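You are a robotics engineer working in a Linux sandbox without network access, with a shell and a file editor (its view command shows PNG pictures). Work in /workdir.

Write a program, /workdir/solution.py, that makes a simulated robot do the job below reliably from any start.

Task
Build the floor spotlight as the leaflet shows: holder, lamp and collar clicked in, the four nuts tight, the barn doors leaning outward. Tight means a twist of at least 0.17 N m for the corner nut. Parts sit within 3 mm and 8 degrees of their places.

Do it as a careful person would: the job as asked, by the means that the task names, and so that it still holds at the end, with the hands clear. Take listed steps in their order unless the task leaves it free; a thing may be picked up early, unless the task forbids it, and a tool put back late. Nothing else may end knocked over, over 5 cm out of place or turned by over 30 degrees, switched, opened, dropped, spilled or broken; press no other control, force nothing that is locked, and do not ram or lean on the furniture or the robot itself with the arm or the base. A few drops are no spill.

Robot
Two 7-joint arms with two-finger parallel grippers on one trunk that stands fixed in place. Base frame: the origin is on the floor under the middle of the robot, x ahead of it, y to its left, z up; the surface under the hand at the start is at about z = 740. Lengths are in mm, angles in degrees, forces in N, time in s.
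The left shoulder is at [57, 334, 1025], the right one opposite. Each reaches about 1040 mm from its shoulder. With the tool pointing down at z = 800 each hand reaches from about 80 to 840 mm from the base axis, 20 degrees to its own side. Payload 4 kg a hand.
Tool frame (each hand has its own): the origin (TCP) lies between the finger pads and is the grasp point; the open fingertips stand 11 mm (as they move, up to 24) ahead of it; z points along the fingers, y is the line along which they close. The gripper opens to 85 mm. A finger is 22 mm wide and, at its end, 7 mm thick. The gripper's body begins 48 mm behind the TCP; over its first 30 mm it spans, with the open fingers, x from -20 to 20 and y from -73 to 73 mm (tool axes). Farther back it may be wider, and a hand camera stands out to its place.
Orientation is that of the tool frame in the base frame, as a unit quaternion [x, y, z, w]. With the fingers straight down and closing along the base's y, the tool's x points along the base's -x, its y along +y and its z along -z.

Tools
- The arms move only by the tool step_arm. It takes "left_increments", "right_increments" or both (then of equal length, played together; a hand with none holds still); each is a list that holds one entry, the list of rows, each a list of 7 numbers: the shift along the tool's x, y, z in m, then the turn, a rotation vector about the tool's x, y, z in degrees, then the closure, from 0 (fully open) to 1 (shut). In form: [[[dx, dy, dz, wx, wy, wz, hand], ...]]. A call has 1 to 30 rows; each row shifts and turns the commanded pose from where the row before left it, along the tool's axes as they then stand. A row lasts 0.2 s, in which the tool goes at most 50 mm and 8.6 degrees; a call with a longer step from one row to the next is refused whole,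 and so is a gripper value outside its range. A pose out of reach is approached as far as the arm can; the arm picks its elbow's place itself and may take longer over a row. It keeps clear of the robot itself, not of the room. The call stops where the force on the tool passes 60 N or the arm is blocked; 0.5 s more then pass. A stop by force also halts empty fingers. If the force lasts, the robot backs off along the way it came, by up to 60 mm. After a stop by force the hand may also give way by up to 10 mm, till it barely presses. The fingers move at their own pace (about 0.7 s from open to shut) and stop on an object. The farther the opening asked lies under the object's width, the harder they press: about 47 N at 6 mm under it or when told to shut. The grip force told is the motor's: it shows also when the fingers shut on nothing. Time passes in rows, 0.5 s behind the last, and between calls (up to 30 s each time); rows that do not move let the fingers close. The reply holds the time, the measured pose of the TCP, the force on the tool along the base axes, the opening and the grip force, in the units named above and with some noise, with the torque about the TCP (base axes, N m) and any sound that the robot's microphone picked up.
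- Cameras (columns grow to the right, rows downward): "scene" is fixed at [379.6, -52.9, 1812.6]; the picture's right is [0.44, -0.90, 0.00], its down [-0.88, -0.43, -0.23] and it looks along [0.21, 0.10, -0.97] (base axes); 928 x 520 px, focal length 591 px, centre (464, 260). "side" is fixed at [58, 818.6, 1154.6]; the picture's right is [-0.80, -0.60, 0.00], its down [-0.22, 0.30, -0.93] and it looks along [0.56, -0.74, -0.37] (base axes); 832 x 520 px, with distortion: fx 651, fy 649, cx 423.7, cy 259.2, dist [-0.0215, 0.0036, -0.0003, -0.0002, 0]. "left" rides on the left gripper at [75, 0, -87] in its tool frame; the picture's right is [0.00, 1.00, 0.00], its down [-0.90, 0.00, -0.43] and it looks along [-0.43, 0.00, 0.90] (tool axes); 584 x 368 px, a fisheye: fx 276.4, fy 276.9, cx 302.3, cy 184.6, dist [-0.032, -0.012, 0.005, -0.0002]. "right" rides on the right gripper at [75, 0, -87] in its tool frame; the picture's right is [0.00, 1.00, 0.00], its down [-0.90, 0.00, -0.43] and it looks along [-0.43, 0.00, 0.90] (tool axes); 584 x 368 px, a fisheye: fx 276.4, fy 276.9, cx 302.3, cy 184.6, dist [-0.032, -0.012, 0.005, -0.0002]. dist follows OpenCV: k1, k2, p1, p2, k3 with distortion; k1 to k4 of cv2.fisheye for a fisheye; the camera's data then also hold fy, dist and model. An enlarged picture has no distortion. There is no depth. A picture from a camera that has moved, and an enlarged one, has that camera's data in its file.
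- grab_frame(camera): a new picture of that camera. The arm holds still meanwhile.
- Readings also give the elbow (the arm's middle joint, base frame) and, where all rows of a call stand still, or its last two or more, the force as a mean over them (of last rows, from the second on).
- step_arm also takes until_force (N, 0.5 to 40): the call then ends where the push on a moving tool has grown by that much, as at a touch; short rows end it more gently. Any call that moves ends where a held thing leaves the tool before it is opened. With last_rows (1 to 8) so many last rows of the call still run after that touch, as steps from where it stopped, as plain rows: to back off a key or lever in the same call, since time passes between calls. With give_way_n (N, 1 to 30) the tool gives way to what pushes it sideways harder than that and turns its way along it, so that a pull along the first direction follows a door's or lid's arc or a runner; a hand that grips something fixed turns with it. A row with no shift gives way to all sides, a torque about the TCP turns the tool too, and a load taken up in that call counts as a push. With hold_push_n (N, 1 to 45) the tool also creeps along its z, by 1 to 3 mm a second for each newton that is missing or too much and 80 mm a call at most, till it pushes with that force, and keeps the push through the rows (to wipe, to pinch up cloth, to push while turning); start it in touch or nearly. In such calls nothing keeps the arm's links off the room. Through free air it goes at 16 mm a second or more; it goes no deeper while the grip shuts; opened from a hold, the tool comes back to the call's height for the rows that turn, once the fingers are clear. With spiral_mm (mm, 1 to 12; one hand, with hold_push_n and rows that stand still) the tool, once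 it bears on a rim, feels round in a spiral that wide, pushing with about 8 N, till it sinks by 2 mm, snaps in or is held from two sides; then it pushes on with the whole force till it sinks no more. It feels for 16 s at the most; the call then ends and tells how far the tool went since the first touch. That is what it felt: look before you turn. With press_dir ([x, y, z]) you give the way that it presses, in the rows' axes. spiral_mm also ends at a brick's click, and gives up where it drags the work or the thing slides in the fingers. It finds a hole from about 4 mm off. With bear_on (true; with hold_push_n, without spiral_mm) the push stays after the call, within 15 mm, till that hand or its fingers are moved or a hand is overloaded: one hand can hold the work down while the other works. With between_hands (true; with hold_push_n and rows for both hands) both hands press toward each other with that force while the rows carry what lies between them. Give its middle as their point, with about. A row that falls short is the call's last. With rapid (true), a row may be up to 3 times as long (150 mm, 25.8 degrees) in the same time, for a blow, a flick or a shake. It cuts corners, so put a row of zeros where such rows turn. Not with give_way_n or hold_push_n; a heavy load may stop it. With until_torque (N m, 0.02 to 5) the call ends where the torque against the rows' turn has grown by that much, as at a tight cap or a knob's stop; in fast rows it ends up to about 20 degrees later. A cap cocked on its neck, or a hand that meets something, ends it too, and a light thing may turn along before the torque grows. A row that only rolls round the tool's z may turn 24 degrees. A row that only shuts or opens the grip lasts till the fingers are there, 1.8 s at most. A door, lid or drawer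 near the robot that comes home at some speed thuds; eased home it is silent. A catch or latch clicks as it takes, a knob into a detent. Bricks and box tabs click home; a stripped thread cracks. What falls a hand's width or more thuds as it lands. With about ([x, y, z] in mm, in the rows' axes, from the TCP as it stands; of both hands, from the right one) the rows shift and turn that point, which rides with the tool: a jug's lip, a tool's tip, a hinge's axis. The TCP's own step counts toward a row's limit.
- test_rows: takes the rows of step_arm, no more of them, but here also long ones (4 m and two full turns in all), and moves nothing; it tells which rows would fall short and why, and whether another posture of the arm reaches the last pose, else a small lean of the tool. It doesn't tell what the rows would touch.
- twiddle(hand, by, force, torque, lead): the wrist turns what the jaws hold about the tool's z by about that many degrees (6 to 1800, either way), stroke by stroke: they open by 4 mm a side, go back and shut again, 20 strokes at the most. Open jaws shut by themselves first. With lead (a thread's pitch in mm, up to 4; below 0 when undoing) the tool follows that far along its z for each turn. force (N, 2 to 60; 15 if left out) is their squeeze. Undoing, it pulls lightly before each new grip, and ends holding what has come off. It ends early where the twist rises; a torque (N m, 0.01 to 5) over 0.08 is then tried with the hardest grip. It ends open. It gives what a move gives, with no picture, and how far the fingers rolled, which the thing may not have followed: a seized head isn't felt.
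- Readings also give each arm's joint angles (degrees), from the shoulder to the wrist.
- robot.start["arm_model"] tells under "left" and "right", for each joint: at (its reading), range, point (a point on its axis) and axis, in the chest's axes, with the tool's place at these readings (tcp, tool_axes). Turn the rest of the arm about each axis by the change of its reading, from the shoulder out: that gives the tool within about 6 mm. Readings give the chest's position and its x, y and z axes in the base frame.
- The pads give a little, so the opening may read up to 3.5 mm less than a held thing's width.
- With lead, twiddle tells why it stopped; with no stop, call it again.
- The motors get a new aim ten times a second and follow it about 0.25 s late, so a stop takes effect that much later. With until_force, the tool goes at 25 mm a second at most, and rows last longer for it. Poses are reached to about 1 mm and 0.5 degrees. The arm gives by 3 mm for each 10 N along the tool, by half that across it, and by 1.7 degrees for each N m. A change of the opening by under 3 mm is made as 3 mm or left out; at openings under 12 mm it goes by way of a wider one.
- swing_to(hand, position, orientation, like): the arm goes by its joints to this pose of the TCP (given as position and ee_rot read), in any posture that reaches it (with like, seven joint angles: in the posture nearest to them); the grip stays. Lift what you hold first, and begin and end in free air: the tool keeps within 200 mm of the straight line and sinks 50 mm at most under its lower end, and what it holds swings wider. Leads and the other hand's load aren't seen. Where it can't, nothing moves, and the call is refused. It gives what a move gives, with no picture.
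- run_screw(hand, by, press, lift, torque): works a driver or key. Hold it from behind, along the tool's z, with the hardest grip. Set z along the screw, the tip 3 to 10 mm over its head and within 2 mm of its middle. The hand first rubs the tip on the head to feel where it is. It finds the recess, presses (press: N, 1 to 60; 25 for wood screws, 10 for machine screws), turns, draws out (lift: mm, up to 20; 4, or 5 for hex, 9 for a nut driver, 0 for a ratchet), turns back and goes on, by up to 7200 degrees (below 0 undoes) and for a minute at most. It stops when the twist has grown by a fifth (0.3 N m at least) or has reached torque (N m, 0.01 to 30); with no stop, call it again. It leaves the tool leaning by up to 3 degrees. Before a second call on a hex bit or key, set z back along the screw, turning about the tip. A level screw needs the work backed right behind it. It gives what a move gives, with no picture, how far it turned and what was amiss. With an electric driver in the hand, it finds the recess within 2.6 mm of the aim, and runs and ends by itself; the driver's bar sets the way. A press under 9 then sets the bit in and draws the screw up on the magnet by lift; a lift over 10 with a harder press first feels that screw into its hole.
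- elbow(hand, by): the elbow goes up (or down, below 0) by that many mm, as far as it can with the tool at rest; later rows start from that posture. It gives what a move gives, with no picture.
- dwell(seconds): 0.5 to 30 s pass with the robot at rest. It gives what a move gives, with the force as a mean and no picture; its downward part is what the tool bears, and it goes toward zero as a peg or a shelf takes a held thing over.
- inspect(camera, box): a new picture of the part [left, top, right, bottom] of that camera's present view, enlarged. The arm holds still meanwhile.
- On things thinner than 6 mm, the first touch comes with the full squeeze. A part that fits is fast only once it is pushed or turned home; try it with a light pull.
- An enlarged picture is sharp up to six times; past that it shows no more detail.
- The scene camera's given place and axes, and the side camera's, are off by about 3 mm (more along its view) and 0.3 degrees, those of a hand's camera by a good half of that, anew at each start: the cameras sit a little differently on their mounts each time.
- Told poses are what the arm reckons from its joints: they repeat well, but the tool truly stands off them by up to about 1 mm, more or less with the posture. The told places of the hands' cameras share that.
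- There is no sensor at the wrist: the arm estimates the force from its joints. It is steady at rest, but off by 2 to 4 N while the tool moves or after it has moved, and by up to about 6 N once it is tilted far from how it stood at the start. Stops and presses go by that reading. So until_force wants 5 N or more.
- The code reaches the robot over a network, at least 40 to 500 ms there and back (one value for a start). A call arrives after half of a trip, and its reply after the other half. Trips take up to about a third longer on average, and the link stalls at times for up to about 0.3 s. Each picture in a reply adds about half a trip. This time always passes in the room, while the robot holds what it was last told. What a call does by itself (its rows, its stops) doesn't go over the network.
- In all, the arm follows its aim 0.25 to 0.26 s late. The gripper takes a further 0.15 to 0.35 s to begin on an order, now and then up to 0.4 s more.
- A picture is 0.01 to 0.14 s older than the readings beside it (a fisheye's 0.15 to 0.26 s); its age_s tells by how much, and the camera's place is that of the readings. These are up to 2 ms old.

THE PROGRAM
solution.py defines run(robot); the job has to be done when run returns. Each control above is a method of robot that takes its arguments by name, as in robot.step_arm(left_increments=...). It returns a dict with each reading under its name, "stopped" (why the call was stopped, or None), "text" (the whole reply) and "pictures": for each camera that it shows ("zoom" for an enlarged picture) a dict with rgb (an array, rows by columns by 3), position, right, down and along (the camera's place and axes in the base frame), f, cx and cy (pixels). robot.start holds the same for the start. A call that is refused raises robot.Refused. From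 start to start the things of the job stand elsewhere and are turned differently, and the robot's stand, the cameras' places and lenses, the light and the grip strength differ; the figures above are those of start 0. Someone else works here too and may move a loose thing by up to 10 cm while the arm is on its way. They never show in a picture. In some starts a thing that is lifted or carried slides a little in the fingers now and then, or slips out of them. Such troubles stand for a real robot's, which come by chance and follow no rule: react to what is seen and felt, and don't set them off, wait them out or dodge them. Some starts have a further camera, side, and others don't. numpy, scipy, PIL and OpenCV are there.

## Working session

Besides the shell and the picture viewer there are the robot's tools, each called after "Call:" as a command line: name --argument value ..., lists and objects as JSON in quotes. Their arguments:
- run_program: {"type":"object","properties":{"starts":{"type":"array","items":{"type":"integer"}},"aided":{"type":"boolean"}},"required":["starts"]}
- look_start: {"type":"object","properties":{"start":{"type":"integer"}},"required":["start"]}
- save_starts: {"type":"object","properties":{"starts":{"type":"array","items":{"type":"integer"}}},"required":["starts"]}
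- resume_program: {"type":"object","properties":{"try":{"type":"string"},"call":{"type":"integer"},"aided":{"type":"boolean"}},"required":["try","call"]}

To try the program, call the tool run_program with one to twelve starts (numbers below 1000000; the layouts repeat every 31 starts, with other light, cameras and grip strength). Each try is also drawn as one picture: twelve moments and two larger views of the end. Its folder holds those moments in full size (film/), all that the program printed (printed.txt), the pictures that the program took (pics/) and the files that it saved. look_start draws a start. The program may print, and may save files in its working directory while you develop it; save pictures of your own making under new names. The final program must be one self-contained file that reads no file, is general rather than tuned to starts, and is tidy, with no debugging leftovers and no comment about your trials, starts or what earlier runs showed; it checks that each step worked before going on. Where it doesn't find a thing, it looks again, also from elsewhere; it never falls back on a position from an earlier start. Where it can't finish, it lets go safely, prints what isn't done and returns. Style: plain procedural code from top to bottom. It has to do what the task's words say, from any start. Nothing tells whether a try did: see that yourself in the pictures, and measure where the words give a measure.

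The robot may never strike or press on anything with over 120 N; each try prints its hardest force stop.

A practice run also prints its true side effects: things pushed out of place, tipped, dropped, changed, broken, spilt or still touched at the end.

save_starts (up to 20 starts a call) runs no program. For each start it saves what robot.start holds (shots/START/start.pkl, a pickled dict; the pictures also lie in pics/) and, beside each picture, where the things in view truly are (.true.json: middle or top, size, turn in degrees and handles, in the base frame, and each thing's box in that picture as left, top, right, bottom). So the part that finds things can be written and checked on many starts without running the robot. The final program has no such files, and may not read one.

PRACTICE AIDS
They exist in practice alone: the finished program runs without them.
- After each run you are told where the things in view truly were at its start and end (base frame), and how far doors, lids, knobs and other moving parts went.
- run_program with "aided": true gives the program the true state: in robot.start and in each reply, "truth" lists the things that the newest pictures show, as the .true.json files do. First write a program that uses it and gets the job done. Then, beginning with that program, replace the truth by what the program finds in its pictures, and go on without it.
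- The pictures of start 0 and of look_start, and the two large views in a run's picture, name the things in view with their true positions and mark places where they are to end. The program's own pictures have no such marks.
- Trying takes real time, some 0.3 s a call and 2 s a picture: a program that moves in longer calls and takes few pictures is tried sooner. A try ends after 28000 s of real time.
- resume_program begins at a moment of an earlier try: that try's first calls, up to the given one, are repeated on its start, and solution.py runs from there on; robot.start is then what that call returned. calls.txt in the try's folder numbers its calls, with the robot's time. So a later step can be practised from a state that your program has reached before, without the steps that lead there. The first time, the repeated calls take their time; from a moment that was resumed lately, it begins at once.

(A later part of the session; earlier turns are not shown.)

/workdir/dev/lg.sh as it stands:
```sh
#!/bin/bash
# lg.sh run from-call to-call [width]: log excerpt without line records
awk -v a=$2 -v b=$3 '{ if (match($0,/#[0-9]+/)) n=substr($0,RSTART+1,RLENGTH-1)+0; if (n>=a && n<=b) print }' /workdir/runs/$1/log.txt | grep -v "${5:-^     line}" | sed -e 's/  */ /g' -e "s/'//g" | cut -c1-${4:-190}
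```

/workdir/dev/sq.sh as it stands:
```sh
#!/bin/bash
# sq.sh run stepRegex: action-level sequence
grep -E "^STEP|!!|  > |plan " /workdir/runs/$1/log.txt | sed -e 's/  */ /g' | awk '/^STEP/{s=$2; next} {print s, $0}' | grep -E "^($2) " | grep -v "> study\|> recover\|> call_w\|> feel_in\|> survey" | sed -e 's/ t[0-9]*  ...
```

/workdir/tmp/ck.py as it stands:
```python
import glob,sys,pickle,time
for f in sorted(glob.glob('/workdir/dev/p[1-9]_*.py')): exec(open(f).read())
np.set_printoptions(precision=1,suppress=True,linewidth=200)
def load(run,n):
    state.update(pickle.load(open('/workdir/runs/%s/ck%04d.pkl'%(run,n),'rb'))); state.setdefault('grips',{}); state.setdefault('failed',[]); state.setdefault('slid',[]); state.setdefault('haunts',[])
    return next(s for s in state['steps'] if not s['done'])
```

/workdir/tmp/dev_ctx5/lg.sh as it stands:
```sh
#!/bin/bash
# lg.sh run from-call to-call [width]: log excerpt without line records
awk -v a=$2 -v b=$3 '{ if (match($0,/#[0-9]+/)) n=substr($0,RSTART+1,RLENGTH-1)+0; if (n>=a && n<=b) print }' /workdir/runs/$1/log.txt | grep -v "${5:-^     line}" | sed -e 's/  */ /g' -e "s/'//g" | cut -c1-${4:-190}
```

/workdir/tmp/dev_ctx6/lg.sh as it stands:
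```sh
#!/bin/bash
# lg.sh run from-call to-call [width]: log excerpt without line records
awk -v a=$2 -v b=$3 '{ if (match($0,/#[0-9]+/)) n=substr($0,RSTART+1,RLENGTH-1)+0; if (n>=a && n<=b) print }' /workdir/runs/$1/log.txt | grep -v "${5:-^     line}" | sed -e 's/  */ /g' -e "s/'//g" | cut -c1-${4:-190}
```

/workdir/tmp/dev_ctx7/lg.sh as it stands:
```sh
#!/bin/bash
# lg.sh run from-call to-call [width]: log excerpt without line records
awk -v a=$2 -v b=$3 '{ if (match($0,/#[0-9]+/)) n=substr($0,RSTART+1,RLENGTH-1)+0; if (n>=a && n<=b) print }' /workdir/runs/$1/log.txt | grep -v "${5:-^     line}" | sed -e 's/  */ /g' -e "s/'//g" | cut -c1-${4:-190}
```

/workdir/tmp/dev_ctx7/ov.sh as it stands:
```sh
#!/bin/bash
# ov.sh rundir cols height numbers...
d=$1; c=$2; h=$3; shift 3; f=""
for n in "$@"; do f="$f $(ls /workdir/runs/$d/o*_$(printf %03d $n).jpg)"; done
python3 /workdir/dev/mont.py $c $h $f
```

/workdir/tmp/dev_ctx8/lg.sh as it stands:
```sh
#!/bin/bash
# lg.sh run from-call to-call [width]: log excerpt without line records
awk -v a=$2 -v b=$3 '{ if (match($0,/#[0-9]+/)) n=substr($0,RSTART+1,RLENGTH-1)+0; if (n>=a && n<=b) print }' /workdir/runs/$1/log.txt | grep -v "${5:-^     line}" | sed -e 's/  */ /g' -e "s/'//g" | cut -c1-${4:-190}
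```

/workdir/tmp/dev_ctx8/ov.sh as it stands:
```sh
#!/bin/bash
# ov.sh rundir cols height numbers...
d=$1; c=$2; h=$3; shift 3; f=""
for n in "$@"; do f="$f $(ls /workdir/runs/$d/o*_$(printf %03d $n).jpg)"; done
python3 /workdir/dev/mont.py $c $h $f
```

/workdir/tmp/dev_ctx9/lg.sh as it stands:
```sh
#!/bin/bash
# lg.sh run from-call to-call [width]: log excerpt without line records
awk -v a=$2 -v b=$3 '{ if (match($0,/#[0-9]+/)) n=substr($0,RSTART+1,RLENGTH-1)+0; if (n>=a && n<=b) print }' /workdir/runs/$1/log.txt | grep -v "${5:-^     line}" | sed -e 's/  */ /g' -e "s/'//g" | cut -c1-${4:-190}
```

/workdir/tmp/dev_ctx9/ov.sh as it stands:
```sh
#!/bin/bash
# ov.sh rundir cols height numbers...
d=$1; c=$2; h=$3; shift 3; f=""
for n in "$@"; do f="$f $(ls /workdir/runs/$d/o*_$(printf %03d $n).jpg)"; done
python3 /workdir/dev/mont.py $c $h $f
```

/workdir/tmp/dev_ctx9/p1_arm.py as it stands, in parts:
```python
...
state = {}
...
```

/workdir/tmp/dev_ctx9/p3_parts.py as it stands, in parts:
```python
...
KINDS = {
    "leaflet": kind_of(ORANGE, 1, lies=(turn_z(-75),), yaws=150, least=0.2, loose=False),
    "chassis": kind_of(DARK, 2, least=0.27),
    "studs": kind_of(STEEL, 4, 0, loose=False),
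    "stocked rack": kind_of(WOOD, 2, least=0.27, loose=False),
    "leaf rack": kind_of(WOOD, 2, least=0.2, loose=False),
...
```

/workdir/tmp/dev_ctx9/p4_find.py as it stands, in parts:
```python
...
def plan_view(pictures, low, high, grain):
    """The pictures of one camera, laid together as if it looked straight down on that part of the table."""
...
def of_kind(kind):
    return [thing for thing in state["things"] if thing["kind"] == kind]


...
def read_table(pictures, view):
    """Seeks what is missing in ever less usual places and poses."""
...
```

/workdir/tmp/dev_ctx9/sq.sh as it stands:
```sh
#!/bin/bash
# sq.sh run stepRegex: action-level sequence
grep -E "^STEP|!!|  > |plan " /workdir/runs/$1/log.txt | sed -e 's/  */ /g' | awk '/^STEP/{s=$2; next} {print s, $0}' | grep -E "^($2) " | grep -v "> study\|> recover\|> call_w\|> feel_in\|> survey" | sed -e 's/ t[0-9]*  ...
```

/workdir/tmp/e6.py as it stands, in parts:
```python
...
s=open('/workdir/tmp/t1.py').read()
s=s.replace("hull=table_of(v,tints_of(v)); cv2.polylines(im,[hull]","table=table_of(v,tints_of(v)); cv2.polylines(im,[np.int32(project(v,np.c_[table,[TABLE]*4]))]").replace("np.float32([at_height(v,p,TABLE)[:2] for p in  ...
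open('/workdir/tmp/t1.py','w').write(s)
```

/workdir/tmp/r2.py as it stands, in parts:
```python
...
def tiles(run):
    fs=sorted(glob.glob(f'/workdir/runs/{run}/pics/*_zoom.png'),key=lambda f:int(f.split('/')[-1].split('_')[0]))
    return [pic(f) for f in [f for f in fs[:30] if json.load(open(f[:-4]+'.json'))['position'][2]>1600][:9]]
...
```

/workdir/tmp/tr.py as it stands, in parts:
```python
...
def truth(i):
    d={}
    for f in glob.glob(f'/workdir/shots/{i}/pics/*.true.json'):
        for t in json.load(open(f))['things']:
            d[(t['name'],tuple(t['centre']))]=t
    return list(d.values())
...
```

```bash
cd /workdir && for s in 66 70 71 72 78; do echo "== $s"; cat runs/035_start$s/printed.txt | uniq -c | cut -c1-120 | head -24; done
```

```text
== 66
      1 ring: the arm was stopped on its way
      1 ring: the ring is not where it was
      1 mount: the mount could not be gripped
      1 Not done: mount, nut, nut, nut, nut, lens, collar, filter, leaf, leaf, leaf, leaf
      1 calls 915 sim 1283 real 1359 cpu 111 steps 8
== 70
      1 plain panel: the plain panel has slipped
      1 plain panel: the plain panel is not where it was
      1 plain panel: the plain panel sits badly in the hand
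      1 plain panel: the plain panel will not go in
      1 plain panel: the arm was stopped on its way
      1 plain panel: the plain panel is not where it was
      1 Not done: plain panel, mount, nut, nut, nut, nut, lens, collar, filter, leaf, leaf, leaf, leaf
      1 calls 926 sim 1279 real 1418 cpu 141 steps 7
== 71
      1 lamp: the arm was stopped on its way
      1 lamp: the lamp is not where it was
      1 louvred panel: the louvred panel is not where it was
      1 louvred panel: the louvred panel has slipped
      7 louvred panel: the louvred panel is not where it was
      1 Not done: louvred panel, louvred panel, plain panel, plain panel, mount, nut, nut, nut, nut, lens, collar, filte
      1 calls 627 sim 1131 real 1372 cpu 402 steps 4
== 72
      1 plain panel: the plain panel has slipped
      1 plain panel: the plain panel is not where it was
      2 plain panel: the plain panel will not go in
      1 plain panel: the arm was stopped on its way
      1 plain panel: the plain panel is not where it was
      1 Not done: plain panel, mount, nut, nut, nut, nut, lens, collar, filter, leaf, leaf, leaf, leaf
      1 calls 963 sim 1540 real 1890 cpu 94 steps 7
== 78
      2 reflector: the reflector is not where it was
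      2 louvred panel: the louvred panel is not where it was
      3 louvred panel: the louvred panel will not go in
      1 louvred panel: the arm was stopped on its way
      2 louvred panel: the louvred panel is not where it was
      1 Not done: louvred panel, plain panel, plain panel, mount, nut, nut, nut, nut, lens, collar, filter, leaf, leaf, 
      1 calls 1034 sim 1526 real 1742 cpu 164 steps 5
```

```bash
cd /workdir && dev/sq.sh 035_start65 "9|10|11|12" 3500; dev/sq.sh 035_start65 "19" 3500
```

```text
plan 1.7 l L0 w22 g25 gc0.6 last:l L0 w22 g7 gc0.6;refine #678;plan -1.3 l L0 w22 g25 gc0.6 last:l L0 w22 g7 gc0.6;pick_up #680;plan 0.0 last:l L1 w22 g6 gc0.6;put_home #691;check_seat #709;tighten #711;holds_twist #766;plan 1.7 l L0 w22 g25 gc0.6 last:l L0 w22 g7 gc0.6;refine #794;plan -1.3 l L0 w22 g25 gc0.6 last:l L0 w22 g7 gc0.6;pick_up #796;plan 0.0 last:l L1 w22 g6 gc0.6;put_home #807;check_seat #823;tighten #825;holds_twist #881;plan 1.7 l L0 w22 g25 gc0.6 last:l L0 w22 g7 gc0.6;refine #909;plan -1.3 l L0 w22 g25 gc0.6 last:l L0 w22 g7 gc0.6;pick_up #911;!! the nut could not be gripped;make_sure #921;plan 2.0 l L5 w22 g25 gc0.6 last:l L17 w22 g6 gc0.6;refine #933;plan -1.0 l L1 w22 g23 gc0.6 last:l L17 w22 g6 gc0.6;refine #938;plan -1.0 l L3 w22 g21 gc0.6 last:l L17 w22 g6 gc0.6;pick_up #940;!! the nut could not be gripped;make_sure #950;plan 2.2 l L4 w22 g25 gc0.7 last:l L17 w22 g7 gc0.7;refine #962;plan -0.8 l L6 w22 g25 gc0.7 last:l L17 w22 g7 gc0.7;pick_up #964;!! the nut could not be gripped;make_sure #974;plan 3.6 l L45 w22 g23 gc0.7 last:l L45 w22 g6 gc0.7;refine #986;plan 0.6 l L45 w22 g24 gc0.7 last:l L45 w22 g6 gc0.7;pick_up #988;plan 0.0 last:l L45 w22 g5 gc0.7;put_home #999;check_seat #1015;tighten #1017;holds_twist #1073;plan 1.7 l L0 w22 g25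 gc0.6 last:l L0 w22 g7 gc0.6;refine #1101;plan -1.3 l L0 w22 g25 gc0.6 last:l L0 w22 g7 gc0.6;pick_up #1103;!! the nut could not be gripped;make_sure #1113;plan 2.1 l L17 w22 g23 gc0.6 last:l L17 w22 g6 gc0.6;refine #1127;plan -0.9 l L17 w22 g23 gc0.6 last:l L17 w22 g6 gc0.6;pick_up #1129;!! the nut could not be gripped;make_sure #1139;plan 2.1 l L4 w22 g25 gc0.7 last:l L17 w22 g7 gc0.7;refine #1152;plan -0.9 l L8 w22 g25 gc0.7 last:l L17 w22 g7 gc0.7;pick_up #1154;!! the nut could not be gripped;make_sure #1164;plan 3.3 l L29 w22 g20 gc0.8 last:l L45 w22 g8 gc0.8;refine #1176;plan 0.4 l L36 w22 g16 gc0.7 last:l L45 w22 g5 gc0.7;pick_up #1178;!! the nut could not be gripped;make_sure #1188;plan 2.8 l L15 w22 g14 gc0.8 last:l L30 w22 g6 gc0.8;refine #1200;plan -0.2 l L18 w22 g14 gc0.8 last:l L30 w22 g6 gc0.8;pick_up #1202;plan 0.0 last:l L23 w22 g8 gc0.8;put_home #1213;check_seat #1233;tighten #1235;holds_twist #1291;

plan 30.4 l L20 w12 g0 gc0.0 slide [26.3 9.6 0.0];refine #1760;plan 27.4 l L20 w12 g0 gc0.0 slide [26.3 9.6 0.0];slide_clear #1762;make_sure #1770;plan inf;make_sure #1780;plan 32.8 l L20 w12 g0 gc0.0 slide [18.0 21.4 0.0];refine #1792;plan 29.8 l L20 w12 g0 gc0.0 slide [18.0 21.4 0.0];slide_clear #1794;make_sure #1802;plan 32.6 l L0 w12 g0 gc0.0 slide [27.6 -4.9 0.0];refine #1814;plan 29.6 l L0 w12 g0 gc0.0 slide [27.6 -4.9 0.0];slide_clear #1816;make_sure #1824;plan 33.6 l L0 w12 g0 gc0.0 slide [4.9 27.6 0.0];refine #1836;plan 30.6 l L0 w12 g0 gc0.0 slide [4.9 27.6 0.0];slide_clear #1838;make_sure #1846;plan 34.2 l L20 w12 g0 gc0.0 slide [9.6 -26.3 0.0];refine #1858;plan 31.0 l L20 w12 g0 gc0.0 slide [9.6 -26.3 0.0];slide_clear #1860;make_sure #1868;plan 34.1 l L0 w12 g0 gc0.0 slide [21.4 -18.0 0.0];refine #1880;plan 31.3 l L0 w12 g0 gc0.0 slide [26.3 9.6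 0.0];refine #1885;plan 31.3 l L0 w12 g0 gc0.0 slide [26.3 9.6 0.0];slide_clear #1887;make_sure #1895;plan 34.4 l L0 w12 g0 gc0.0 slide [21.4 -18.0 0.0];refine #1907;plan 31.3 l L0 w12 g0 gc0.0 slide [21.4 -18.0 0.0];slide_clear #1909;make_sure #1917;plan 34.4 l L0 w12 g0 gc0.0 slide [18.0 21.4 0.0];refine #1929;plan 31.5 l L20 w12 g0 gc0.0 slide [18.0 21.4 0.0];refine #1934;plan 31.4 l L20 w12 g0 gc0.0 slide [18.0 21.4 0.0];slide_clear #1936;make_sure #1944;plan 34.7 l L0 w12 g0 gc0.0 slide [27.6 -4.9 0.0];refine #1956;plan 31.6 l L0 w12 g0 gc0.0 slide [27.6 -4.9 0.0];slide_clear #1958;make_sure #1966;plan inf;make_sure #1976;plan 35.1 l L20 w12 g0 gc0.0 slide [-18.0 -21.4 0.0];refine #1988;plan 16.3 l L2 w30 g1 gc9.0 taken w3;refine #1993;plan 15.8 l L2 w30 g1 gc9.0 taken w3;pick_up #1995;!! the leaf could not be gripped;make_sure #2005;plan 20.4 l L2 w30 g2 gc9.0 taken w3;refine #2017;plan 18.6 l L2 w30 g1 gc9.0 taken w3;pick_up #2019;!! the leaf could not be gripped;make_sure #2029;plan 22.4 l L2 w30 g2 gc9.0 taken w3;refine #2041;plan 20.6 l L2 w30 g1 gc9.0 taken w3;pick_up #2043;!! the leaf could not be gripped;make_sure #2053;plan 35.6 l L20 w12 g0 gc0.0 slide [-21.4 -18.0 0.0];refine #2065;plan 31.6 l L20 w12 g0 gc0.0 slide [-21.4 -18.0 0.0];slide_clear #2067;make_sure #2075;plan 35.0 l L20 w12 g0 gc0.0 slide [-4.9 -27.6 0.0];refine #2087;plan 19.7 l L20 w30 g1 gc12.6 taken w3;pick_up #2089;!! the leaf could not be gripped;make_sure #2100;plan 9.4 l L20 w30 g5 gc1.4 taken w3;refine #2112;plan 6.4 l L20 w30 g5 gc1.4 taken w3;pick_up #2114;plan 5.6 l L180 w30 g0 gc1.4 taken w3;pass_over #2125;plan 0.0 last:r L29 w3 g17 gc1.1;put_home #2145;check_seat #2169;
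```

```bash
cd /workdir && dev/lg.sh 035_start65 905 1000 200 "xxxx" | grep -v "^ line\|^STEP" | head -70
```

```text
 plan 1.7 first:left lean0 w22 gap25 gc0.6 last:left lean0 w22 gap7 gc0.6 1.2s
 travel left [680.5 273.9 865.0] ways 2 lack 0 err [0.5 -0.3 1.0] [0.1 -0.1 0.1] q [ 4 52 -2 59 2 69 84] 7s
 > refine #909 t1439 real1979
 locate nut 0.88 at [680.6 274.5 746.4] moved [0.0 0.6 -0.5] [0.0 0.0 -0.0] o0911_171.jpg 0.0s
 plan -1.3 first:left lean0 w22 gap25 gc0.6 last:left lean0 w22 gap7 gc0.6 1.3s
 > pick_up #911 t1440 real1982
 travel left [680.6 274.5 795.2] ways 1 lack 0 err [0.3 0.0 0.3] [0.1 -0.1 0.1] q [ 4 56 -2 63 2 60 84] 1s
 locate nut 0.84 at [680.4 274.2 746.9] moved [-0.2 -0.3 -0.1] [-0.0 -0.0 0.0] o0916_172.jpg 0.0s
 #918 t1448 step_arm {until_force: 8} [681.2 274.6 771.2] F [0.5 0.9 0.1] w 30.1 stopped in row 6 (left hand): the force on the tool changed by as much as was asked; the commanded pose now lies on the
 !! pick_up the nut could not be gripped
 > recover #920 t1450 real1990
 > make_sure #921 t1453 real1992
 > study #921 t1453 real1992
 travel left [654.1 320.3 922.0] ways 1 lack 0 err [0.5 0.0 -0.6] [0.1 0.1 0.1] q [ -4 40 7 75 -23 61 26] 4s
 travel left [646.3 233.5 922.0] ways 1 lack 0 err [-0.1 -0.5 0.5] [-0.0 0.1 -0.1] q [31 41 26 76 -2 58 -8] 2s
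 plan 2.0 first:left lean5 w22 gap25 gc0.6 last:left lean17 w22 gap6 gc0.6 1.6s
 travel left [689.4 271.5 865.7] ways 1 lack 0 err [-0.1 0.2 -0.6] [-0.1 0.1 0.2] q [ 4 57 -7 48 8 80 98] 4s
 > refine #933 t1471 real2010
 locate nut 0.55 at [679.7 273.3 746.2] moved [0.5 0.5 -0.0] [0.5 -0.1 -0.1] o0935_173.jpg 0.0s
 plan -1.0 first:left lean1 w22 gap23 gc0.6 last:left lean17 w22 gap6 gc0.6 1.6s
 travel left [682.5 274.4 866.0] ways 1 lack 0 err [-0.0 0.5 -0.2] [0.2 0.0 -0.1] q [ 18 54 28 59 -22 72 -51] 6s
 > refine #938 t1481 real2019
 locate nut 0.64 at [678.8 271.9 746.2] moved [-0.9 -1.3 0.0] [-3.4 2.1 0.1] o0940_174.jpg 0.0s
 plan -1.0 first:left lean3 w22 gap21 gc0.6 last:left lean17 w22 gap6 gc0.6 1.6s
 > pick_up #940 t1482 real2022
 travel left [683.3 277.8 795.7] ways 1 lack 0 err [0.9 -0.1 -0.2] [0.2 -0.2 -0.3] q [ 14 59 25 60 -25 68 -48] 1s
 locate nut 0.36 at [678.7 271.7 746.3] moved [-0.1 -0.2 0.1] [0.0 -0.0 0.0] o0945_175.jpg 0.0s
 #947 t1490 step_arm {until_force: 8} [683.1 277.0 771.9] F [1.5 0.9 1.2] w 30.4 stopped in row 6 (left hand): the force on the tool changed by as much as was asked; the commanded pose now lies on the
 !! pick_up the nut could not be gripped
 > recover #949 t1492 real2031
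 > make_sure #950 t1495 real2034
 > study #950 t1495 real2034
 travel left [652.6 317.9 922.0] ways 2 lack 0 err [0.3 -0.5 -0.3] [0.1 0.1 -0.3] q [ -4 40 6 75 -23 61 26] 4s
 travel left [644.4 231.2 922.0] ways 1 lack 0 err [-0.2 -0.1 0.5] [-0.1 0.2 0.0] q [30 40 23 76 0 58 -9] 2s
 plan 2.2 first:left lean4 w22 gap25 gc0.7 last:left lean17 w22 gap7 gc0.7 1.6s
 travel left [685.1 267.7 866.4] ways 1 lack 0 err [0.4 0.6 0.1] [-0.0 0.0 0.1] q [ 3 55 -11 52 12 76 101] 4s
 > refine #962 t1514 real2053
 locate nut 0.61 at [680.2 274.2 746.1] moved [1.1 1.3 0.1] [2.6 -2.5 0.1] o0964_176.jpg 0.0s
 plan -0.8 first:left lean6 w22 gap25 gc0.7 last:left lean17 w22 gap7 gc0.7 1.7s
 > pick_up #964 t1515 real2057
 travel left [681.0 270.8 796.7] ways 1 lack 0 err [0.3 -0.4 0.6] [-0.2 0.0 0.0] q [ 4 57 -9 62 15 63 97] 1s
 locate nut 0.58 at [680.4 273.8 746.1] moved [0.2 -0.4 -0.0] [0.1 -0.0 -0.0] o0969_177.jpg 0.0s
 #971 t1524 step_arm {until_force: 8} [682.0 272.3 772.6] F [0.9 0.8 1.3] w 30.1 stopped in row 5 (left hand): the force on the tool changed by as much as was asked; the commanded pose now lies on the
 !! pick_up the nut could not be gripped
 > recover #973 t1526 real2069
 > make_sure #974 t1528 real2070
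 > study #974 t1528 real2070
 travel left [654.2 319.9 922.0] ways 1 lack 0 err [0.9 0.1 -0.2] [-0.2 0.3 -0.0] q [ -5 40 4 75 -21 61 24] 4s
 travel left [646.3 233.2 922.0] ways 1 lack 0 err [0.5 0.6 0.0] [0.0 -0.2 0.2] q [ 30 40 23 76 0 58 -10] 2s
 plan 3.6 first:left lean45 w22 gap23 gc0.7 last:left lean45 w22 gap6 gc0.7 1.7s
 travel left [551.4 157.0 836.6] ways 1 lack 0 err [-1.0 0.5 0.6] [0.0 0.1 -0.3] q [ 53 46 13 102 54 46 48] 5s
 > refine #986 t1546 real2090
 locate nut 0.91 at [609.3 213.8 746.4] moved [0.1 -1.0 -0.6] [-0.1 0.0 0.0] o0988_178.jpg 0.0s
 plan 0.6 first:left lean45 w22 gap24 gc0.7 last:left lean45 w22 gap6 gc0.7 1.7s
 > pick_up #988 t1547 real2093
 travel left [586.5 190.9 787.1] ways 1 lack 0 err [-0.2 0.4 -0.6] [-0.0 0.1 -0.2] q [ 49 52 16 102 59 38 45] 2s
 locate nut 0.92 at [608.8 213.8 746.7] moved [-0.5 0.0 -0.3] [-0.1 0.1 -0.0] o0993_179.jpg 0.0s
 #995 t1556 step_arm {until_force: 8} [601.0 206.3 764.3] F [0.2 -0.3 0.4] w 30.1 
 shut left 21.1 F [-0.3 -0.6 1.3]
 locate nut 0.86 at [608.2 213.3 787.1] moved [-0.2 -0.1 0.1] [-0.2 0.2 0.0] o0999_180.jpg 0.0s
 plan 0.0 last:left lean45 w22 gap5 gc0.7 0.0s
 > put_home #999 t1560 real2108
 travel left [463.1 360.8 915.4] ways 2 lack 3 err [1.3 1.1 -0.4] [-0.0 -0.0 -0.3] q [26 47 22 80 14 90 40] 5s
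 locate nut 0.89 at [457.7 369.9 897.9] moved [0.1 -0.3 0.3] [0.1 0.1 0.0] o1003_181.jpg 0.0s
 locate mount 0.78 at [522.8 362.9 860.7] moved [0.1 0.7 0.9] [0.1 -0.1 -0.1] o1005_182.jpg 0.2s
 truth off [-0.8 0.1 0.3] tilt 0 mine 0 yaw 129.0 mine 39
```

```bash
cd /workdir && cat tmp/r2.py tmp/sv.py tmp/tr.py; ls runs | tr '\n' ' '; df -h /workdir | tail -1
```

```text
import sys; runs=sys.argv[1:]
exec(open('/workdir/tmp/ck.py').read()); import json,os
def pic(f):
    d=json.load(open(f[:-4]+'.json')); d['rgb']=cv2.imread(f)[...,::-1].copy(); return as_picture(d)
def tiles(run):
    fs=sorted(glob.glob(f'/workdir/runs/{run}/pics/*_zoom.png'),key=lambda f:int(f.split('/')[-1].split('_')[0]))
    return [pic(f) for f in [f for f in fs[:30] if json.load(open(f[:-4]+'.json'))['position'][2]>1600][:9]]
if __name__=='__main__':
 for run in runs:
    state.clear(); state.update(things=[],refuted=[],haunts=[]); ps=tiles(run); view=plan_view(ps,(-50,-750),(1100,1150),1.5); tints=tints_of(view); state['table']=table_of(view,tints)
    free=within(state['table'],view); layers=edge_layers(view['image']); out=[]
    for kind in ('leaf rack','stocked rack'):
        paint=likeness(tints,WOOD)*free; poses=distinct(kind,search(kind,usual_lies(kind),view,layers,paint,blobs(paint,slack_of(kind),10)),11)
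        f=[(rating(kind,p,s,view,paint),s,p) for p,s in candidates(kind,poses,ps,[],True)]; f.sort(key=lambda x:-x[0]); kept=[]
        for r,s,p in f:
            if all(norm(p[:2,3]-q[2][:2,3])>70 for q in kept): kept.append((r,s,p))
        out.append(kind[:4]+' '+' '.join('%.2f/%.2f@%d,%d'%(r,s,*p[:2,3]) for r,s,p in kept[:2]))
    print(run[:3],run[9:],' | '.join(out),flush=True)
import glob,json,cv2,pickle,numpy as np
def rundir(i): return glob.glob(f'/workdir/runs/01[012]_start{i}')[0]
def load(f):
    d=json.load(open(f[:-4]+'.json')); d['rgb']=cv2.imread(f)[...,::-1].copy(); return d
def survey_data(i):
    r=rundir(i); fs=sorted(glob.glob(r+'/pics/*.png')); k=max(j for j,f in enumerate(fs) if f.endswith('_scene.png'))
    return fs[k],fs[k+1:k+10],fs[k+10:],pickle.load(open(r+'/truth.pkl','rb'))
def pic(run,n):
    calls=[int(l.split()[0]) for l in open(f'/workdir/runs/{run}/calls.txt') if 'inspect' in l]
    fs=sorted(glob.glob(f'/workdir/runs/{run}/pics/*_zoom.png'),key=lambda f:int(f.split('/')[-1].split('_')[0]))
    return load(fs[calls.index(n)-len(calls)])
import json,glob,pickle,numpy as np
def truth(i):
    d={}
    for f in glob.glob(f'/workdir/shots/{i}/pics/*.true.json'):
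        for t in json.load(open(f))['things']:
            d[(t['name'],tuple(t['centre']))]=t
    return list(d.values())
def start(i): return pickle.load(open(f'/workdir/shots/{i}/start.pkl','rb'))
003_start3 005_start0 006_start0 007_start11 007_start16 008_start0 009_start0 010_start0 010_start1 010_start10 010_start11 010_start2 010_start3 010_start4 010_start5 010_start6 010_start7 010_start8 010_start9 011_start12 011_start13 011_start14 011_start15 011_start16 011_start17 011_start18 011_start19 011_start20 011_start21 012_start22 012_start23 012_start24 012_start25 012_start26 012_start27 012_start28 012_start29 012_start30 013_start0 014_start0 015_start0 016_start0 017_start0 018_start0 019_start0 020_start0 021_start0 022_start0 023_start0 024_start10 024_start16 024_start17 024_start20 024_start23 024_start27 024_start3 024_start5 024_start8 024_start9 025_start0 025_start10 025_start16 025_start19 025_start2 025_start21 025_start24 025_start3 025_start5 025_start7 025_start8 025_start9 026_start0 026_start10 026_start19 026_start21 026_start24 026_start5 026_start8 026_start9 027_start0 027_start14 027_start18 027_start19 027_start21 027_start22 027_start24 027_start5 027_start7 027_start8 028_start19 029_start19 030_start0 030_start1 030_start13 030_start16 030_start17 030_start19 030_start21 030_start24 030_start27 030_start3 030_start5 030_start8 031_start1 031_start10 031_start16 031_start20 031_start21 031_start22 031_start23 031_start24 031_start3 031_start4 031_start5 031_start9 033_start20 033_start23 033_start5 033_start9 034_start0 034_start22 034_start24 034_start3 035_start65 035_start66 035_start67 035_start70 035_start71 035_start72 035_start78 035_start81 035_start82 035_start84 035_start85 035_start86 /dev/vda        252G   18G   64G  22% /
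```

```bash
cd /workdir && export OMP_NUM_THREADS=1 OPENBLAS_NUM_THREADS=1 && python3 -c "
exec(open('tmp/tr.py').read())
for t in truth(3): print(t['name'],t['centre'],t.get('yaw'),t.get('tilt'))"; cat > tmp/r3.py <<'EOF'
import sys; runs=sys.argv[1:]; __name__='x'
exec(open('/workdir/tmp/r2.py').read()); exec(open('/workdir/tmp/tr.py').read())
for run in runs:
    try: ps=tiles(run); assert len(ps)==9
    except Exception: continue
    t0=time.time(); state.clear(); state.update(things=[],refuted=[],haunts=[]); read_table(ps,plan_view(ps,(-50,-750),(1100,1150),1.5))
    n=int(run.split('start')[1]); pickle.dump(state['things'],open('/workdir/tmp/sur_%s.pkl'%run,'wb'))
    print(run[:3],n,'L%d'%(n%31),'missing',[k for k,f in KINDS.items() if k!='stocked rack' and len(of_kind(k))<f['count']],'%.0fs'%(time.time()-t0),flush=True)
EOF
ls runs | grep -E "^0(2[4-7]|3)" > tmp/runs.txt; (python3 tmp/r3.py $(awk 'NR%2' tmp/runs.txt | tac) > tmp/r3a.txt 2>&1 &) ; (python3 tmp/r3.py $(awk 'NR%2==0' tmp/runs.txt | tac) > tmp/r3b.txt 2>&1 &); dev/sq.sh 035_start66 "3|8" 3000
```

```text
spotlight chassis [520.0, 362.0, 806.0] -50.0 0
reflector [571.0, 571.0, 755.0] 69.0 0
spill ring [460.0, 754.0, 750.0] 172.0 0
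louvred panel [371.0, 544.0, 786.0] -59.0 0
plain panel [407.0, 565.0, 786.0] -59.0 0
louvred panel [443.0, 587.0, 786.0] -59.0 0
plain panel [480.0, 608.0, 786.0] -59.0 0
lens mount [765.0, 341.0, 755.0] 36.0 0
stepped lens [684.0, 67.0, 749.0] 102.0 0
amber filter [708.0, 195.0, 752.0] -13.0 0
barn door leaf [431.0, 479.0, 744.0] 26.0 114
barn door leaf [287.0, 570.0, 744.0] -42.0 114
barn door leaf [559.0, 796.0, 744.0] -30.0 114
barn door leaf [328.0, 796.0, 744.0] -18.0 114
lamp holder [577.0, 892.0, 752.0] 127.0 0
lamp capsule [394.0, 660.0, 752.0] -66.0 107
plan 2.1 l L0 w56 g25 gc0.7 last:l L0 w56 g5 gc0.7;refine #224;plan -0.9 l L0 w56 g25 gc0.7 last:l L0 w56 g5 gc0.7;pick_up #226;plan 0.0 last:l L0 w56 g5 gc0.7;put_home #237;!! the arm was stopped on its way;!! the ring is not where it was;plan 2.1 l L0 w56 g25 gc0.7 last:l L0 w56 g5 gc0.7;refine #254;plan -0.9 l L0 w56 g25 gc0.7 last:l L0 w56 g5 gc0.7;pick_up #256;plan 0.0 last:l L0 w56 g6 gc0.7;put_home #267;check_seat #284;plan 1.5 l L8 w58 g25 gc0.5 last:l L8 w58 g9 gc0.5;refine #476;plan -1.5 l L4 w58 g24 gc0.5 last:l L8 w58 g9 gc0.5;pick_up #478;!! the mount could not be gripped;make_sure #489;plan 22.3 l L0 w12 g0 gc0.0 slide [-27.7 16.0 0.0];refine #502;plan 19.2 l L0 w12 g0 gc0.0 slide [-27.6 23.1 0.0];slide_clear #504;make_sure #512;plan 22.7 r L0 w12 g0 gc0.0 slide [-0.0 -28.0 0.0];refine #529;plan 19.7 l L0 w12 g0 gc0.0 slide [-0.0 -28.0 0.0];refine #539;plan 19.7 l L0 w12 g0 gc0.0 slide [-0.0 -28.0 0.0];slide_clear #541;make_sure #549;plan 22.4 l L0 w12 g0 gc0.0 slide [-9.6 26.3 0.0];refine #561;plan 19.4 l L0 w12 g0 gc0.0 slide [-9.6 26.3 0.0];slide_clear #563;make_sure #571;plan 23.9 l L0 w12 g0 gc0.0 slide [16.0 -27.7 0.0];refine #583;plan 20.7 l L0 w12 g0 gc0.0 slide [-70.9 12.5 0.0];slide_clear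 #585;make_sure #593;plan 22.8 l L0 w12 g0 gc0.0 slide [60.1 -21.9 0.0];refine #605;plan 19.7 l L0 w12 g0 gc0.0 slide [60.1 -21.9 0.0];slide_clear #607;make_sure #615;plan 23.0 l L0 w12 g0 gc0.0 slide [14.0 -24.2 0.0];refine #628;plan 20.1 l L0 w12 g0 gc0.0 slide [14.0 -24.2 0.0];refine #633;plan 20.0 l L0 w12 g0 gc0.0 slide [14.0 -24.2 0.0];slide_clear #635;make_sure #643;plan 23.1 l L0 w12 g0 gc0.0 slide [4.9 27.6 0.0];refine #655;plan 20.1 l L0 w12 g0 gc0.0 slide [4.9 27.6 0.0];slide_clear #657;make_sure #665;plan 24.0 l L0 w12 g0 gc0.0 slide [-14.0 -24.2 0.0];refine #678;plan 21.0 l L0 w12 g0 gc0.0 slide [-14.0 -24.2 0.0];refine #683;plan 21.0 l L0 w12 g0 gc0.0 slide [-14.0 -24.2 0.0];slide_clear #685;make_sure #693;plan 23.5 l L0 w12 g0 gc0.0 slide [18.0 21.4 0.0];refine #705;plan 20.5 l L0 w12 g0 gc0.0 slide [18.0 21.4 0.0];refine #710;plan 20.6 l L0 w12 g0 gc0.0 slide [18.0 21.4 0.0];refine #715;plan 20.5 l L0 w12 g0 gc0.0 slide [18.0 21.4 0.0];slide_clear #717;make_sure #725;plan 23.3 l L0 w12 g0 gc0.0 slide [-26.3 -9.6 0.0];refine #737;plan 20.3 l L0 w12 g0 gc0.0 slide [-26.3 -9.6 0.0];slide_clear #739;make_sure #747;plan 23.7 l L0 w12 g0 gc0.0 slide [27.6 4.9 0.0];refine #759;plan 20.8 l L0 w12 g0 gc0.0 slide [27.6 4.9 0.0];slide_clear #761;make_sure #769;plan 25.0 l L0 w12 g0 gc0.0 slide [-26.3 -9.6 0.0];refine #781;plan 22.0 l L0 w12 g0 gc0.0 slide [-26.3 -9.6 0.0];refine #786;plan 21.9 l L0 w12 g0 gc0.0 slide [-26.3 -9.6 0.0];refine #791;plan 22.0 l L0 w12 g0 gc0.0 slide [-26.3 -9.6 0.0];slide_clear #793;make_sure #801;plan 25.2 l L0 w12 g0 gc0.0 slide [14.0 -24.2 0.0];refine #814;plan 22.2 l L0 w12 g0 gc0.0 slide [14.0 -24.2 0.0];refine #819;plan 22.3 l L0 w12 g0 gc0.0 slide [14.0 -24.2 0.0];slide_clear #821;make_sure #829;pl
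```

```bash
cd /workdir && dev/lg.sh 035_start66 470 512 200 "xxxx" | grep -v "^ line\|^STEP" | head -40; dev/ov.sh 035_start66 3 420 0478 0483 0504
```

```text
 plan 1.5 first:left lean8 w58 gap25 gc0.5 last:left lean8 w58 gap9 gc0.5 0.2s
 travel right [197.0 -706.0 960.0] ways 1 lack 0 err [-1.5 0.2 1.1] [-0.1 -0.1 0.1] q [-36 21 47 104 -17 63 18] 6s
 travel left [580.0 27.1 881.9] ways 1 lack 0 err [-1.2 0.2 -0.6] [0.4 0.2 -0.1] q [ 24 56 -21 52 20 84 21] 4s
 > refine #476 t659 real821
 locate mount 0.48 at [566.2 38.0 757.4] moved [-5.0 -4.2 -2.8] [-3.7 -2.0 -0.4] o0478_106.jpg 0.2s
 truth off [-1.2 5.0 -10.4] tilt 0 mine 4 yaw -153.0 mine 27
 locate filter 0.78 at [601.6 -70.1 751.8] moved [-3.8 -0.2 -0.2] [-0.0 -0.0 -0.5] o0478_107.jpg 0.1s
 truth off [0.4 0.1 0.2] tilt 0 mine 0 yaw -166.0 mine -167
 locate rest 0.84 at [678.8 74.8 744.0] moved [-2.7 -0.8 0.0] [-0.0 -0.0 -0.6] o0478_108.jpg 0.1s
 locate nut 0.85 at [478.4 -27.0 747.4] moved [-3.8 0.9 0.4] [-0.0 -0.0 0.1] o0478_109.jpg 0.0s
 plan -1.5 first:left lean4 w58 gap24 gc0.5 last:left lean8 w58 gap9 gc0.5 0.1s
 > pick_up #478 t660 real823
 travel left [568.0 35.1 810.3] ways 1 lack 0 err [0.1 -0.3 0.5] [-0.3 -0.1 -0.2] q [ 21 55 -21 67 21 65 19] 1s
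 locate mount 0.36 at [566.7 37.8 756.5] moved [0.5 -0.1 -0.9] [-0.6 0.2 0.9] o0483_110.jpg 0.1s
 truth off [-1.7 5.2 -9.5] tilt 0 mine 4 yaw -153.0 mine 118
 #485 t667 step_arm {until_force: 8} [567.1 37.4 779.1] F [-0.3 0.9 0.1] w 66.0 
 shut left 0.0 F [-0.3 1.0 0.0]
 !! pick_up the mount could not be gripped
 > recover #488 t671 real831
 > make_sure #489 t673 real832
 > study #489 t673 real832
 elbow left [3.2, 37.1, -22.6, 83.6, -2.4, 53.9, 11.6]
 travel left [562.1 90.7 922.0] ways 1 lack 0 err [-0.2 0.3 -0.1] [-0.0 0.1 0.2] q [ 3 37 -23 84 -2 54 12] 4s
 travel left [518.7 15.2 922.0] ways 1 lack 0 err [0.8 1.4 0.3] [0.1 -0.0 0.0] q [ 41 35 -4 84 22 57 -26] 2s
 plan 22.3 first:left lean0 w12 gap0 gc0.0 slide [-27.7 16.0 0.0] 0.7s
 travel left [566.6 44.1 872.6] ways 1 lack 0 err [-0.6 -0.3 0.4] [-0.0 0.1 0.0] q [ 31 45 3 71 -2 64 -58] 3s
 > refine #502 t689 real846
 locate mount 0.82 at [564.9 43.2 741.5] moved [-0.3 -0.2 0.2] [1.0 -1.2 -0.2] o0504_111.jpg 0.1s
 truth off [0.1 -0.2 5.5] tilt 0 mine 179 yaw -153.0 mine -153
 plan 19.2 first:left lean0 w12 gap0 gc0.0 slide [-27.6 23.1 0.0] 0.8s
 > slide_clear #504 t690 real849
 travel left [566.2 44.0 805.9] ways 1 lack 0 err [0.1 -0.5 -0.3] [0.1 0.1 -0.1] q [ 31 50 3 74 -2 56 -58] 1s
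 #508 t696 step_arm {until_force: 8} [565.9 43.6 780.4] F [-0.9 0.8 1.6] w 11.7 
 #509 t697 step_arm {until_force: 5} [566.5 43.5 764.4] F [-1.2 0.9 2.0] w 11.7 
 #510 t700 step_arm {hold_push_n: 9.0, until_force: 18} [544.5 63.9 764.3] F [5.4 -4.3 9.0] w 12.5 
 > make_sure #512 t702 real859
 > study #512 t702 real859
 travel left [537.6 116.0 922.0] ways 2 lack 0 err [0.6 -0.7 -0.8] [0.4 0.1 0.1] q [ 3 33 -19 90 -6 52 15] 4s
 travel left [495.6 39.7 922.0] ways 1 lack 0 err [0.0 -0.8 0.5] [-0.3 0.2 -0.3] q [ 42 31 -1 91 20 54 -26] 2sdev/ov.sh: line 4: printf: 0478: invalid octal number
dev/ov.sh: line 4: printf: 0483: invalid octal number
ls: cannot access '/workdir/runs/035_start66/o*_324.jpg': No such file or directory
```

View /workdir/tmp/m.png

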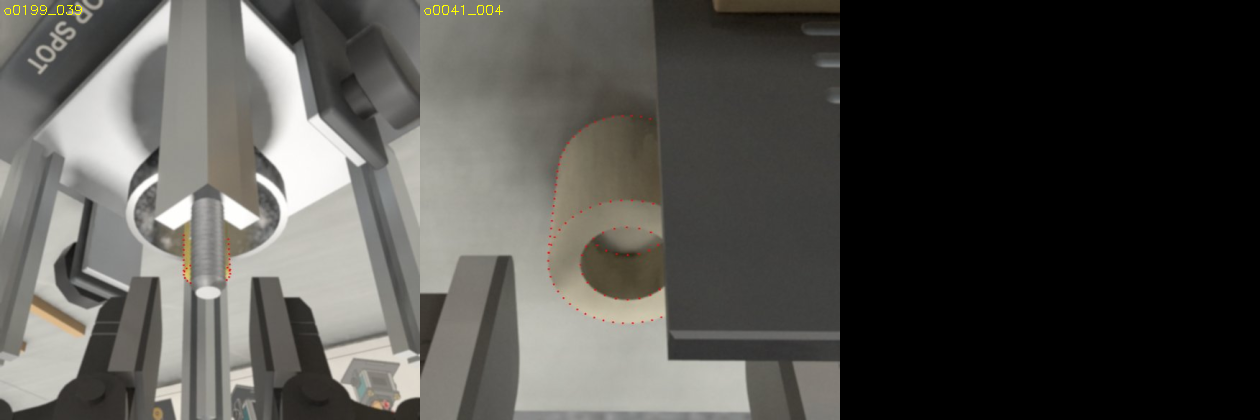

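```bash
cd /workdir && for s in 70 71 72; do echo "== $s"; n=$(grep -B12 "has slipped" runs/035_start$s/log.txt | grep -o "pick_up #[0-9]*" | head -1 | tr -dc 0-9); dev/lg.sh 035_start$s $n $((n+62)) 150 "xxxx" | grep -v "^ line\|^STEP\|travel\|elbow\|> study" | head -36; done
```

```text
== 70
 plan -0.2 first:left lean17 w3 gap25 gc1.1 last:left lean17 w3 gap10 gc1.1 0.9s
 > pick_up #321 t428 real540
 locate plain panel 0.82 at [636.1 264.0 785.5] moved [0.0 0.0 0.0] [-0.0 0.0 0.1] o0326_081.jpg 0.1s
 truth off [-2.1 -2.0 0.5] tilt 2 mine 1 yaw -86.0 mine -86
 #328 t435 step_arm {until_force: 8} [634.9 276.8 839.5] F [-0.1 0.1 -1.4] w 12.4 
 shut left 3.1 F [-2.8 0.0 -0.7]
 #330 t438 step_arm {} [634.8 277.2 880.0] F [-0.3 0.0 -0.8] w 0.0 stopped in row 5 (left hand): the held thing left the tool; the commanded pose is n
 !! pick_up the plain panel has slipped
 > recover #330 t438 real549
 shut left 0.0 F [-0.2 0.0 -0.9]
 !! recover the plain panel is not where it was
 > recover #332 t441 real552
 plan 2.8 first:left lean17 w3 gap25 gc1.1 last:left lean17 w3 gap10 gc1.1 2.8s
 > refine #345 t464 real575
 locate plain panel 0.79 at [551.7 258.3 785.5] moved [2.4 0.2 -0.0] [0.0 -0.0 -0.1] o0347_082.jpg 0.1s
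 truth off [-1.7 -1.3 0.5] tilt 2 mine 0 yaw -86.0 mine 94
 plan -0.2 first:left lean17 w3 gap25 gc1.1 last:left lean17 w3 gap10 gc1.1 2.1s
 > pick_up #347 t465 real579
 locate plain panel 0.75 at [551.7 258.3 785.5] moved [0.1 0.0 -0.0] [-0.0 0.0 -0.1] o0352_083.jpg 0.1s
 truth off [-1.7 -1.3 0.5] tilt 2 mine 0 yaw -86.0 mine -86
 #354 t474 step_arm {until_force: 8} [550.3 271.5 839.2] F [-0.4 -0.6 0.0] w 13.2 
 shut left 3.1 F [-1.2 -0.6 -0.1]
 plan 0.0 last:left lean17 w3 gap10 gc1.1 0.0s
 > put_home #356 t476 real588
 > call_witness #358 t479 real593
 locate chassis 0.74 at [702.0 118.8 805.9] moved [0.3 -0.5 -0.6] [-0.1 0.0 0.0] o0364_084.jpg 0.2s
 locate chassis 0.82 at [702.0 118.7 805.9] moved [-0.1 -0.1 0.0] [-0.0 0.0 0.1] o0366_085.jpg 0.1s
 locate chassis 0.79 at [702.2 119.6 806.3] moved [0.2 0.9 0.5] [-0.0 -0.0 -0.1] o0371_086.jpg 0.1s
 locate chassis 0.65 at [702.2 118.9 805.6] moved [0.2 0.1 -0.3] [0.0 -0.0 -0.1] o0373_087.jpg 0.1s
 locate plain panel 0.31 at [741.8 134.2 925.7] moved [-2.9 0.4 -5.0] [17.3 6.6 -5.6] o0373_088.jpg 0.2s
 truth off [-2.8 15.8 4.3] tilt 29 mine 18 yaw -71.0 mine -76
 !! put_home the plain panel sits badly in the hand
 > recover #374 t500 real623
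 plan 11.5 first:left lean180 w3 gap0 gc1.1 taken w3 1.7s
 > pass_over #375 t503 real628
 locate plain panel 0.54 at [583.5 -99.2 897.2] moved [3.8 0.0 -1.9] [-0.2 1.0 -0.4] o0384_089.jpg 0.1s
== 71
 plan 5.0 first:left lean7 w3 gap15 gc0.9 taken w3 0.3s
 > pick_up #329 t550 real691
 locate louvred panel 0.57 at [424.3 344.9 800.6] moved [3.4 0.3 -0.4] [0.1 -0.3 0.5] o0334_063.jpg 0.0s
 truth off [2.7 -2.9 -14.6] tilt 0 mine 136 yaw -84.0 mine 90
 #336 t558 step_arm {until_force: 8} [425.1 374.6 841.0] F [1.4 0.6 2.2] w 12.9 
 shut left 3.7 F [3.5 1.7 2.1]
 #338 t561 step_arm {} [425.6 374.8 880.5] F [2.0 1.1 0.6] w 0.0 stopped in row 5 (left hand): the held thing left the tool; the commanded pose is now
 !! pick_up the louvred panel has slipped
 > recover #338 t561 real700
 shut left 0.0 F [2.3 1.6 0.3]
 !! recover the louvred panel is not where it was
 > recover #340 t565 real703
 > seek #350 t578 real727
 > survey #350 t578 real727
 > make_sure #362 t598 real750
 !! make_sure the louvred panel is not where it was
 > recover #372 t620 real772
 > seek #382 t640 real794
 > survey #382 t640 real794
== 72
 plan -1.3 first:left lean0 w3 gap25 gc0.7 last:left lean0 w3 gap16 gc0.7 0.7s
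 > pick_up #394 t641 real779
 locate plain panel 0.65 at [615.2 322.6 785.5] moved [3.2 0.2 -0.0] [0.0 -0.6 -0.3] o0399_096.jpg 0.1s
 truth off [-0.2 0.4 0.5] tilt 0 mine 0 yaw -87.0 mine -87
 #401 t650 step_arm {until_force: 8} [615.4 319.7 830.8] F [1.0 -1.0 1.9] w 13.1 stops so far: 1, the hardest at 60 N
 shut left 2.9 F [0.7 -0.8 1.7]
 #403 t653 step_arm {} [615.5 320.3 865.7] F [-0.3 -1.2 -0.8] w 0.0 stops so far: 1, the hardest at 60 N | stopped in row 5 (left hand): the held thin
 !! pick_up the plain panel has slipped
 > recover #403 t653 real789
 shut left 0.0 F [0.0 -1.4 -0.2]
 !! recover the plain panel is not where it was
 > recover #405 t656 real792
 plan 2.6 first:left lean45 w3 gap22 gc0.7 last:left lean0 w3 gap16 gc0.7 0.4s
 > refine #418 t681 real814
 locate plain panel 0.55 at [614.1 324.6 791.5] moved [0.4 0.0 -0.0] [0.0 -0.4 -0.4] o0420_097.jpg 0.3s
 truth off [0.9 -1.6 -5.5] tilt 0 mine 45 yaw -87.0 mine 94
 plan -0.4 first:left lean45 w3 gap22 gc0.7 last:left lean0 w3 gap16 gc0.7 1.2s
 > pick_up #420 t682 real817
 locate plain panel 0.53 at [614.0 324.6 791.5] moved [-0.1 -0.0 0.0] [0.0 -0.3 -0.3] o0425_098.jpg 0.1s
 truth off [1.0 -1.6 -5.5] tilt 0 mine 45 yaw -87.0 mine -87
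 #427 t691 step_arm {until_force: 8} [613.4 354.4 825.8] F [1.2 -1.9 1.7] w 12.8 stops so far: 1, the hardest at 60 N
 shut left 2.9 F [2.3 -2.2 1.5]
 plan 0.0 last:left lean0 w3 gap16 gc0.7 0.0s
 > put_home #429 t695 real827
 > call_witness #432 t703 real839
 locate chassis 0.67 at [611.9 158.2 805.2] moved [1.2 0.3 0.1] [0.2 -0.2 0.1] o0438_099.jpg 0.1s
 locate chassis 0.68 at [611.8 158.2 805.2] moved [-0.1 0.1 -0.0] [-0.0 -0.1 0.0] o0440_100.jpg 0.1s
 locate chassis 0.79 at [610.8 157.6 805.2] moved [-1.1 -0.6 -0.0] [-0.1 0.1 -0.1] o0445_101.jpg 0.1s
 locate chassis 0.64 at [610.8 157.5 806.2] moved [-1.0 -0.8 0.9] [-0.1 0.0 -0.0] o0447_102.jpg 0.1s
 locate plain panel 0.23 at [565.5 155.0 930.3] moved [0.4 -1.2 0.2] [-1.9 1.4 -0.9] o0447_103.jpg 0.2s
 truth off [0.5 -14.0 -16.3] tilt 45 mine 2 yaw 94.0 mine 92
 > feel_in #447 t725 real871
 #449 t729 step_arm {until_force: 8} [566.7 160.0 946.2] F [-0.4 -0.1 5.1] w 2.9 stops so far: 1, the hardest at 60 N
 #451 t732 step_arm {until_force: 6} [567.1 160.9 945.6] F [-0.7 -0.6 2.0] w 2.9 stops so far: 1, the hardest at 60 N | stopped in row 5 (left hand): 
 #453 t735 step_arm {until_force: 6} [567.2 160.1 946.1] F [-1.1 -0.7 2.1] w 2.9 stops so far: 1, the hardest at 60 N | stopped in row 5 (left hand): 
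 #455 t738 step_arm {until_force: 6} [568.0 160.3 945.7] F [-0.8 0.0 1.5] w 2.9 stops so far: 1, the hardest at 60 N | stopped in row 5 (left hand): t
```

```bash
cd /workdir && dev/lg.sh 035_start71 290 329 150 "xxxx" | grep -v "^ line\|elbow\|> study" | tail -22; cat dev/ov.sh; cat tmp/r3a.txt tmp/r3b.txt
```

```text
 !! make_sure the louvred panel is not where it was
 > recover #314 t511 real656
STEP 4 louvred panel #315
 travel left [351.5 332.9 998.0] ways 1 lack 0 err [0.5 0.5 0.2] [0.2 -0.0 0.0] q [ 4 12 17 106 -12 78 28] 2s
 travel left [323.4 205.3 998.0] ways 1 lack 0 err [1.1 0.4 -0.1] [0.1 -0.0 0.2] q [ 35 12 1 105 9 78 -24] 3s
STEP 4 louvred panel #324
 plan 8.0 first:left lean6 w3 gap15 gc0.9 taken w3 0.4s
 travel left [435.7 378.3 940.0] ways 1 lack 0 err [0.1 -0.8 -0.9] [-0.1 0.2 0.3] q [ 12 22 28 103 -12 65 -76] 5s
 > refine #327 t549 real689
 locate louvred panel 0.35 at [420.8 344.6 801.0] moved [-2.6 -0.2 0.3] [-0.0 0.6 0.2] o0329_059.jpg 0.1s
 truth off [6.2 -2.6 -15.0] tilt 0 mine 136 yaw -84.0 mine 89
 locate panel rack 0.47 at [446.2 474.5 755.1] moved [2.2 -0.4 0.1] [-0.1 -0.0 0.2] o0329_060.jpg 0.1s
 locate plain panel 0.67 at [466.9 351.3 787.9] moved [-0.8 -0.1 0.0] [-0.0 0.1 -0.2] o0329_061.jpg 0.1s
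 truth off [2.1 -5.3 -1.9] tilt 0 mine 6 yaw -84.0 mine 96
 locate leaf 0.85 at [329.0 379.2 744.0] moved [-0.2 -0.9 -0.4] [-0.0 -0.1 -0.0] o0329_062.jpg 0.1s
 truth off [-0.0 0.8 -0.0] tilt 114 mine 114 yaw 2.0 mine 2
STEP 4 louvred panel #329
 plan 5.0 first:left lean7 w3 gap15 gc0.9 taken w3 0.3s
 > pick_up #329 t550 real691
 travel left [426.2 375.7 870.6] ways 1 lack 0 err [-0.6 -0.3 -0.0] [-0.1 -0.1 0.1] q [ 10 27 26 110 -15 53 -72] 1s
 locate louvred panel 0.57 at [424.3 344.9 800.6] moved [3.4 0.3 -0.4] [0.1 -0.3 0.5] o0334_063.jpg 0.0s
 truth off [2.7 -2.9 -14.6] tilt 0 mine 136 yaw -84.0 mine 90
#!/bin/bash
# ov.sh rundir cols height numbers...
d=$1; c=$2; h=$3; shift 3; f=""
for n in "$@"; do f="$f $(ls /workdir/runs/$d/o*_$(printf %03d $n).jpg)"; done
python3 /workdir/dev/mont.py $c $h $f
035 85 L23 missing ['rest'] 10s
035 86 L24 missing ['rest'] 7s
035 84 L22 missing ['rest'] 7s
```

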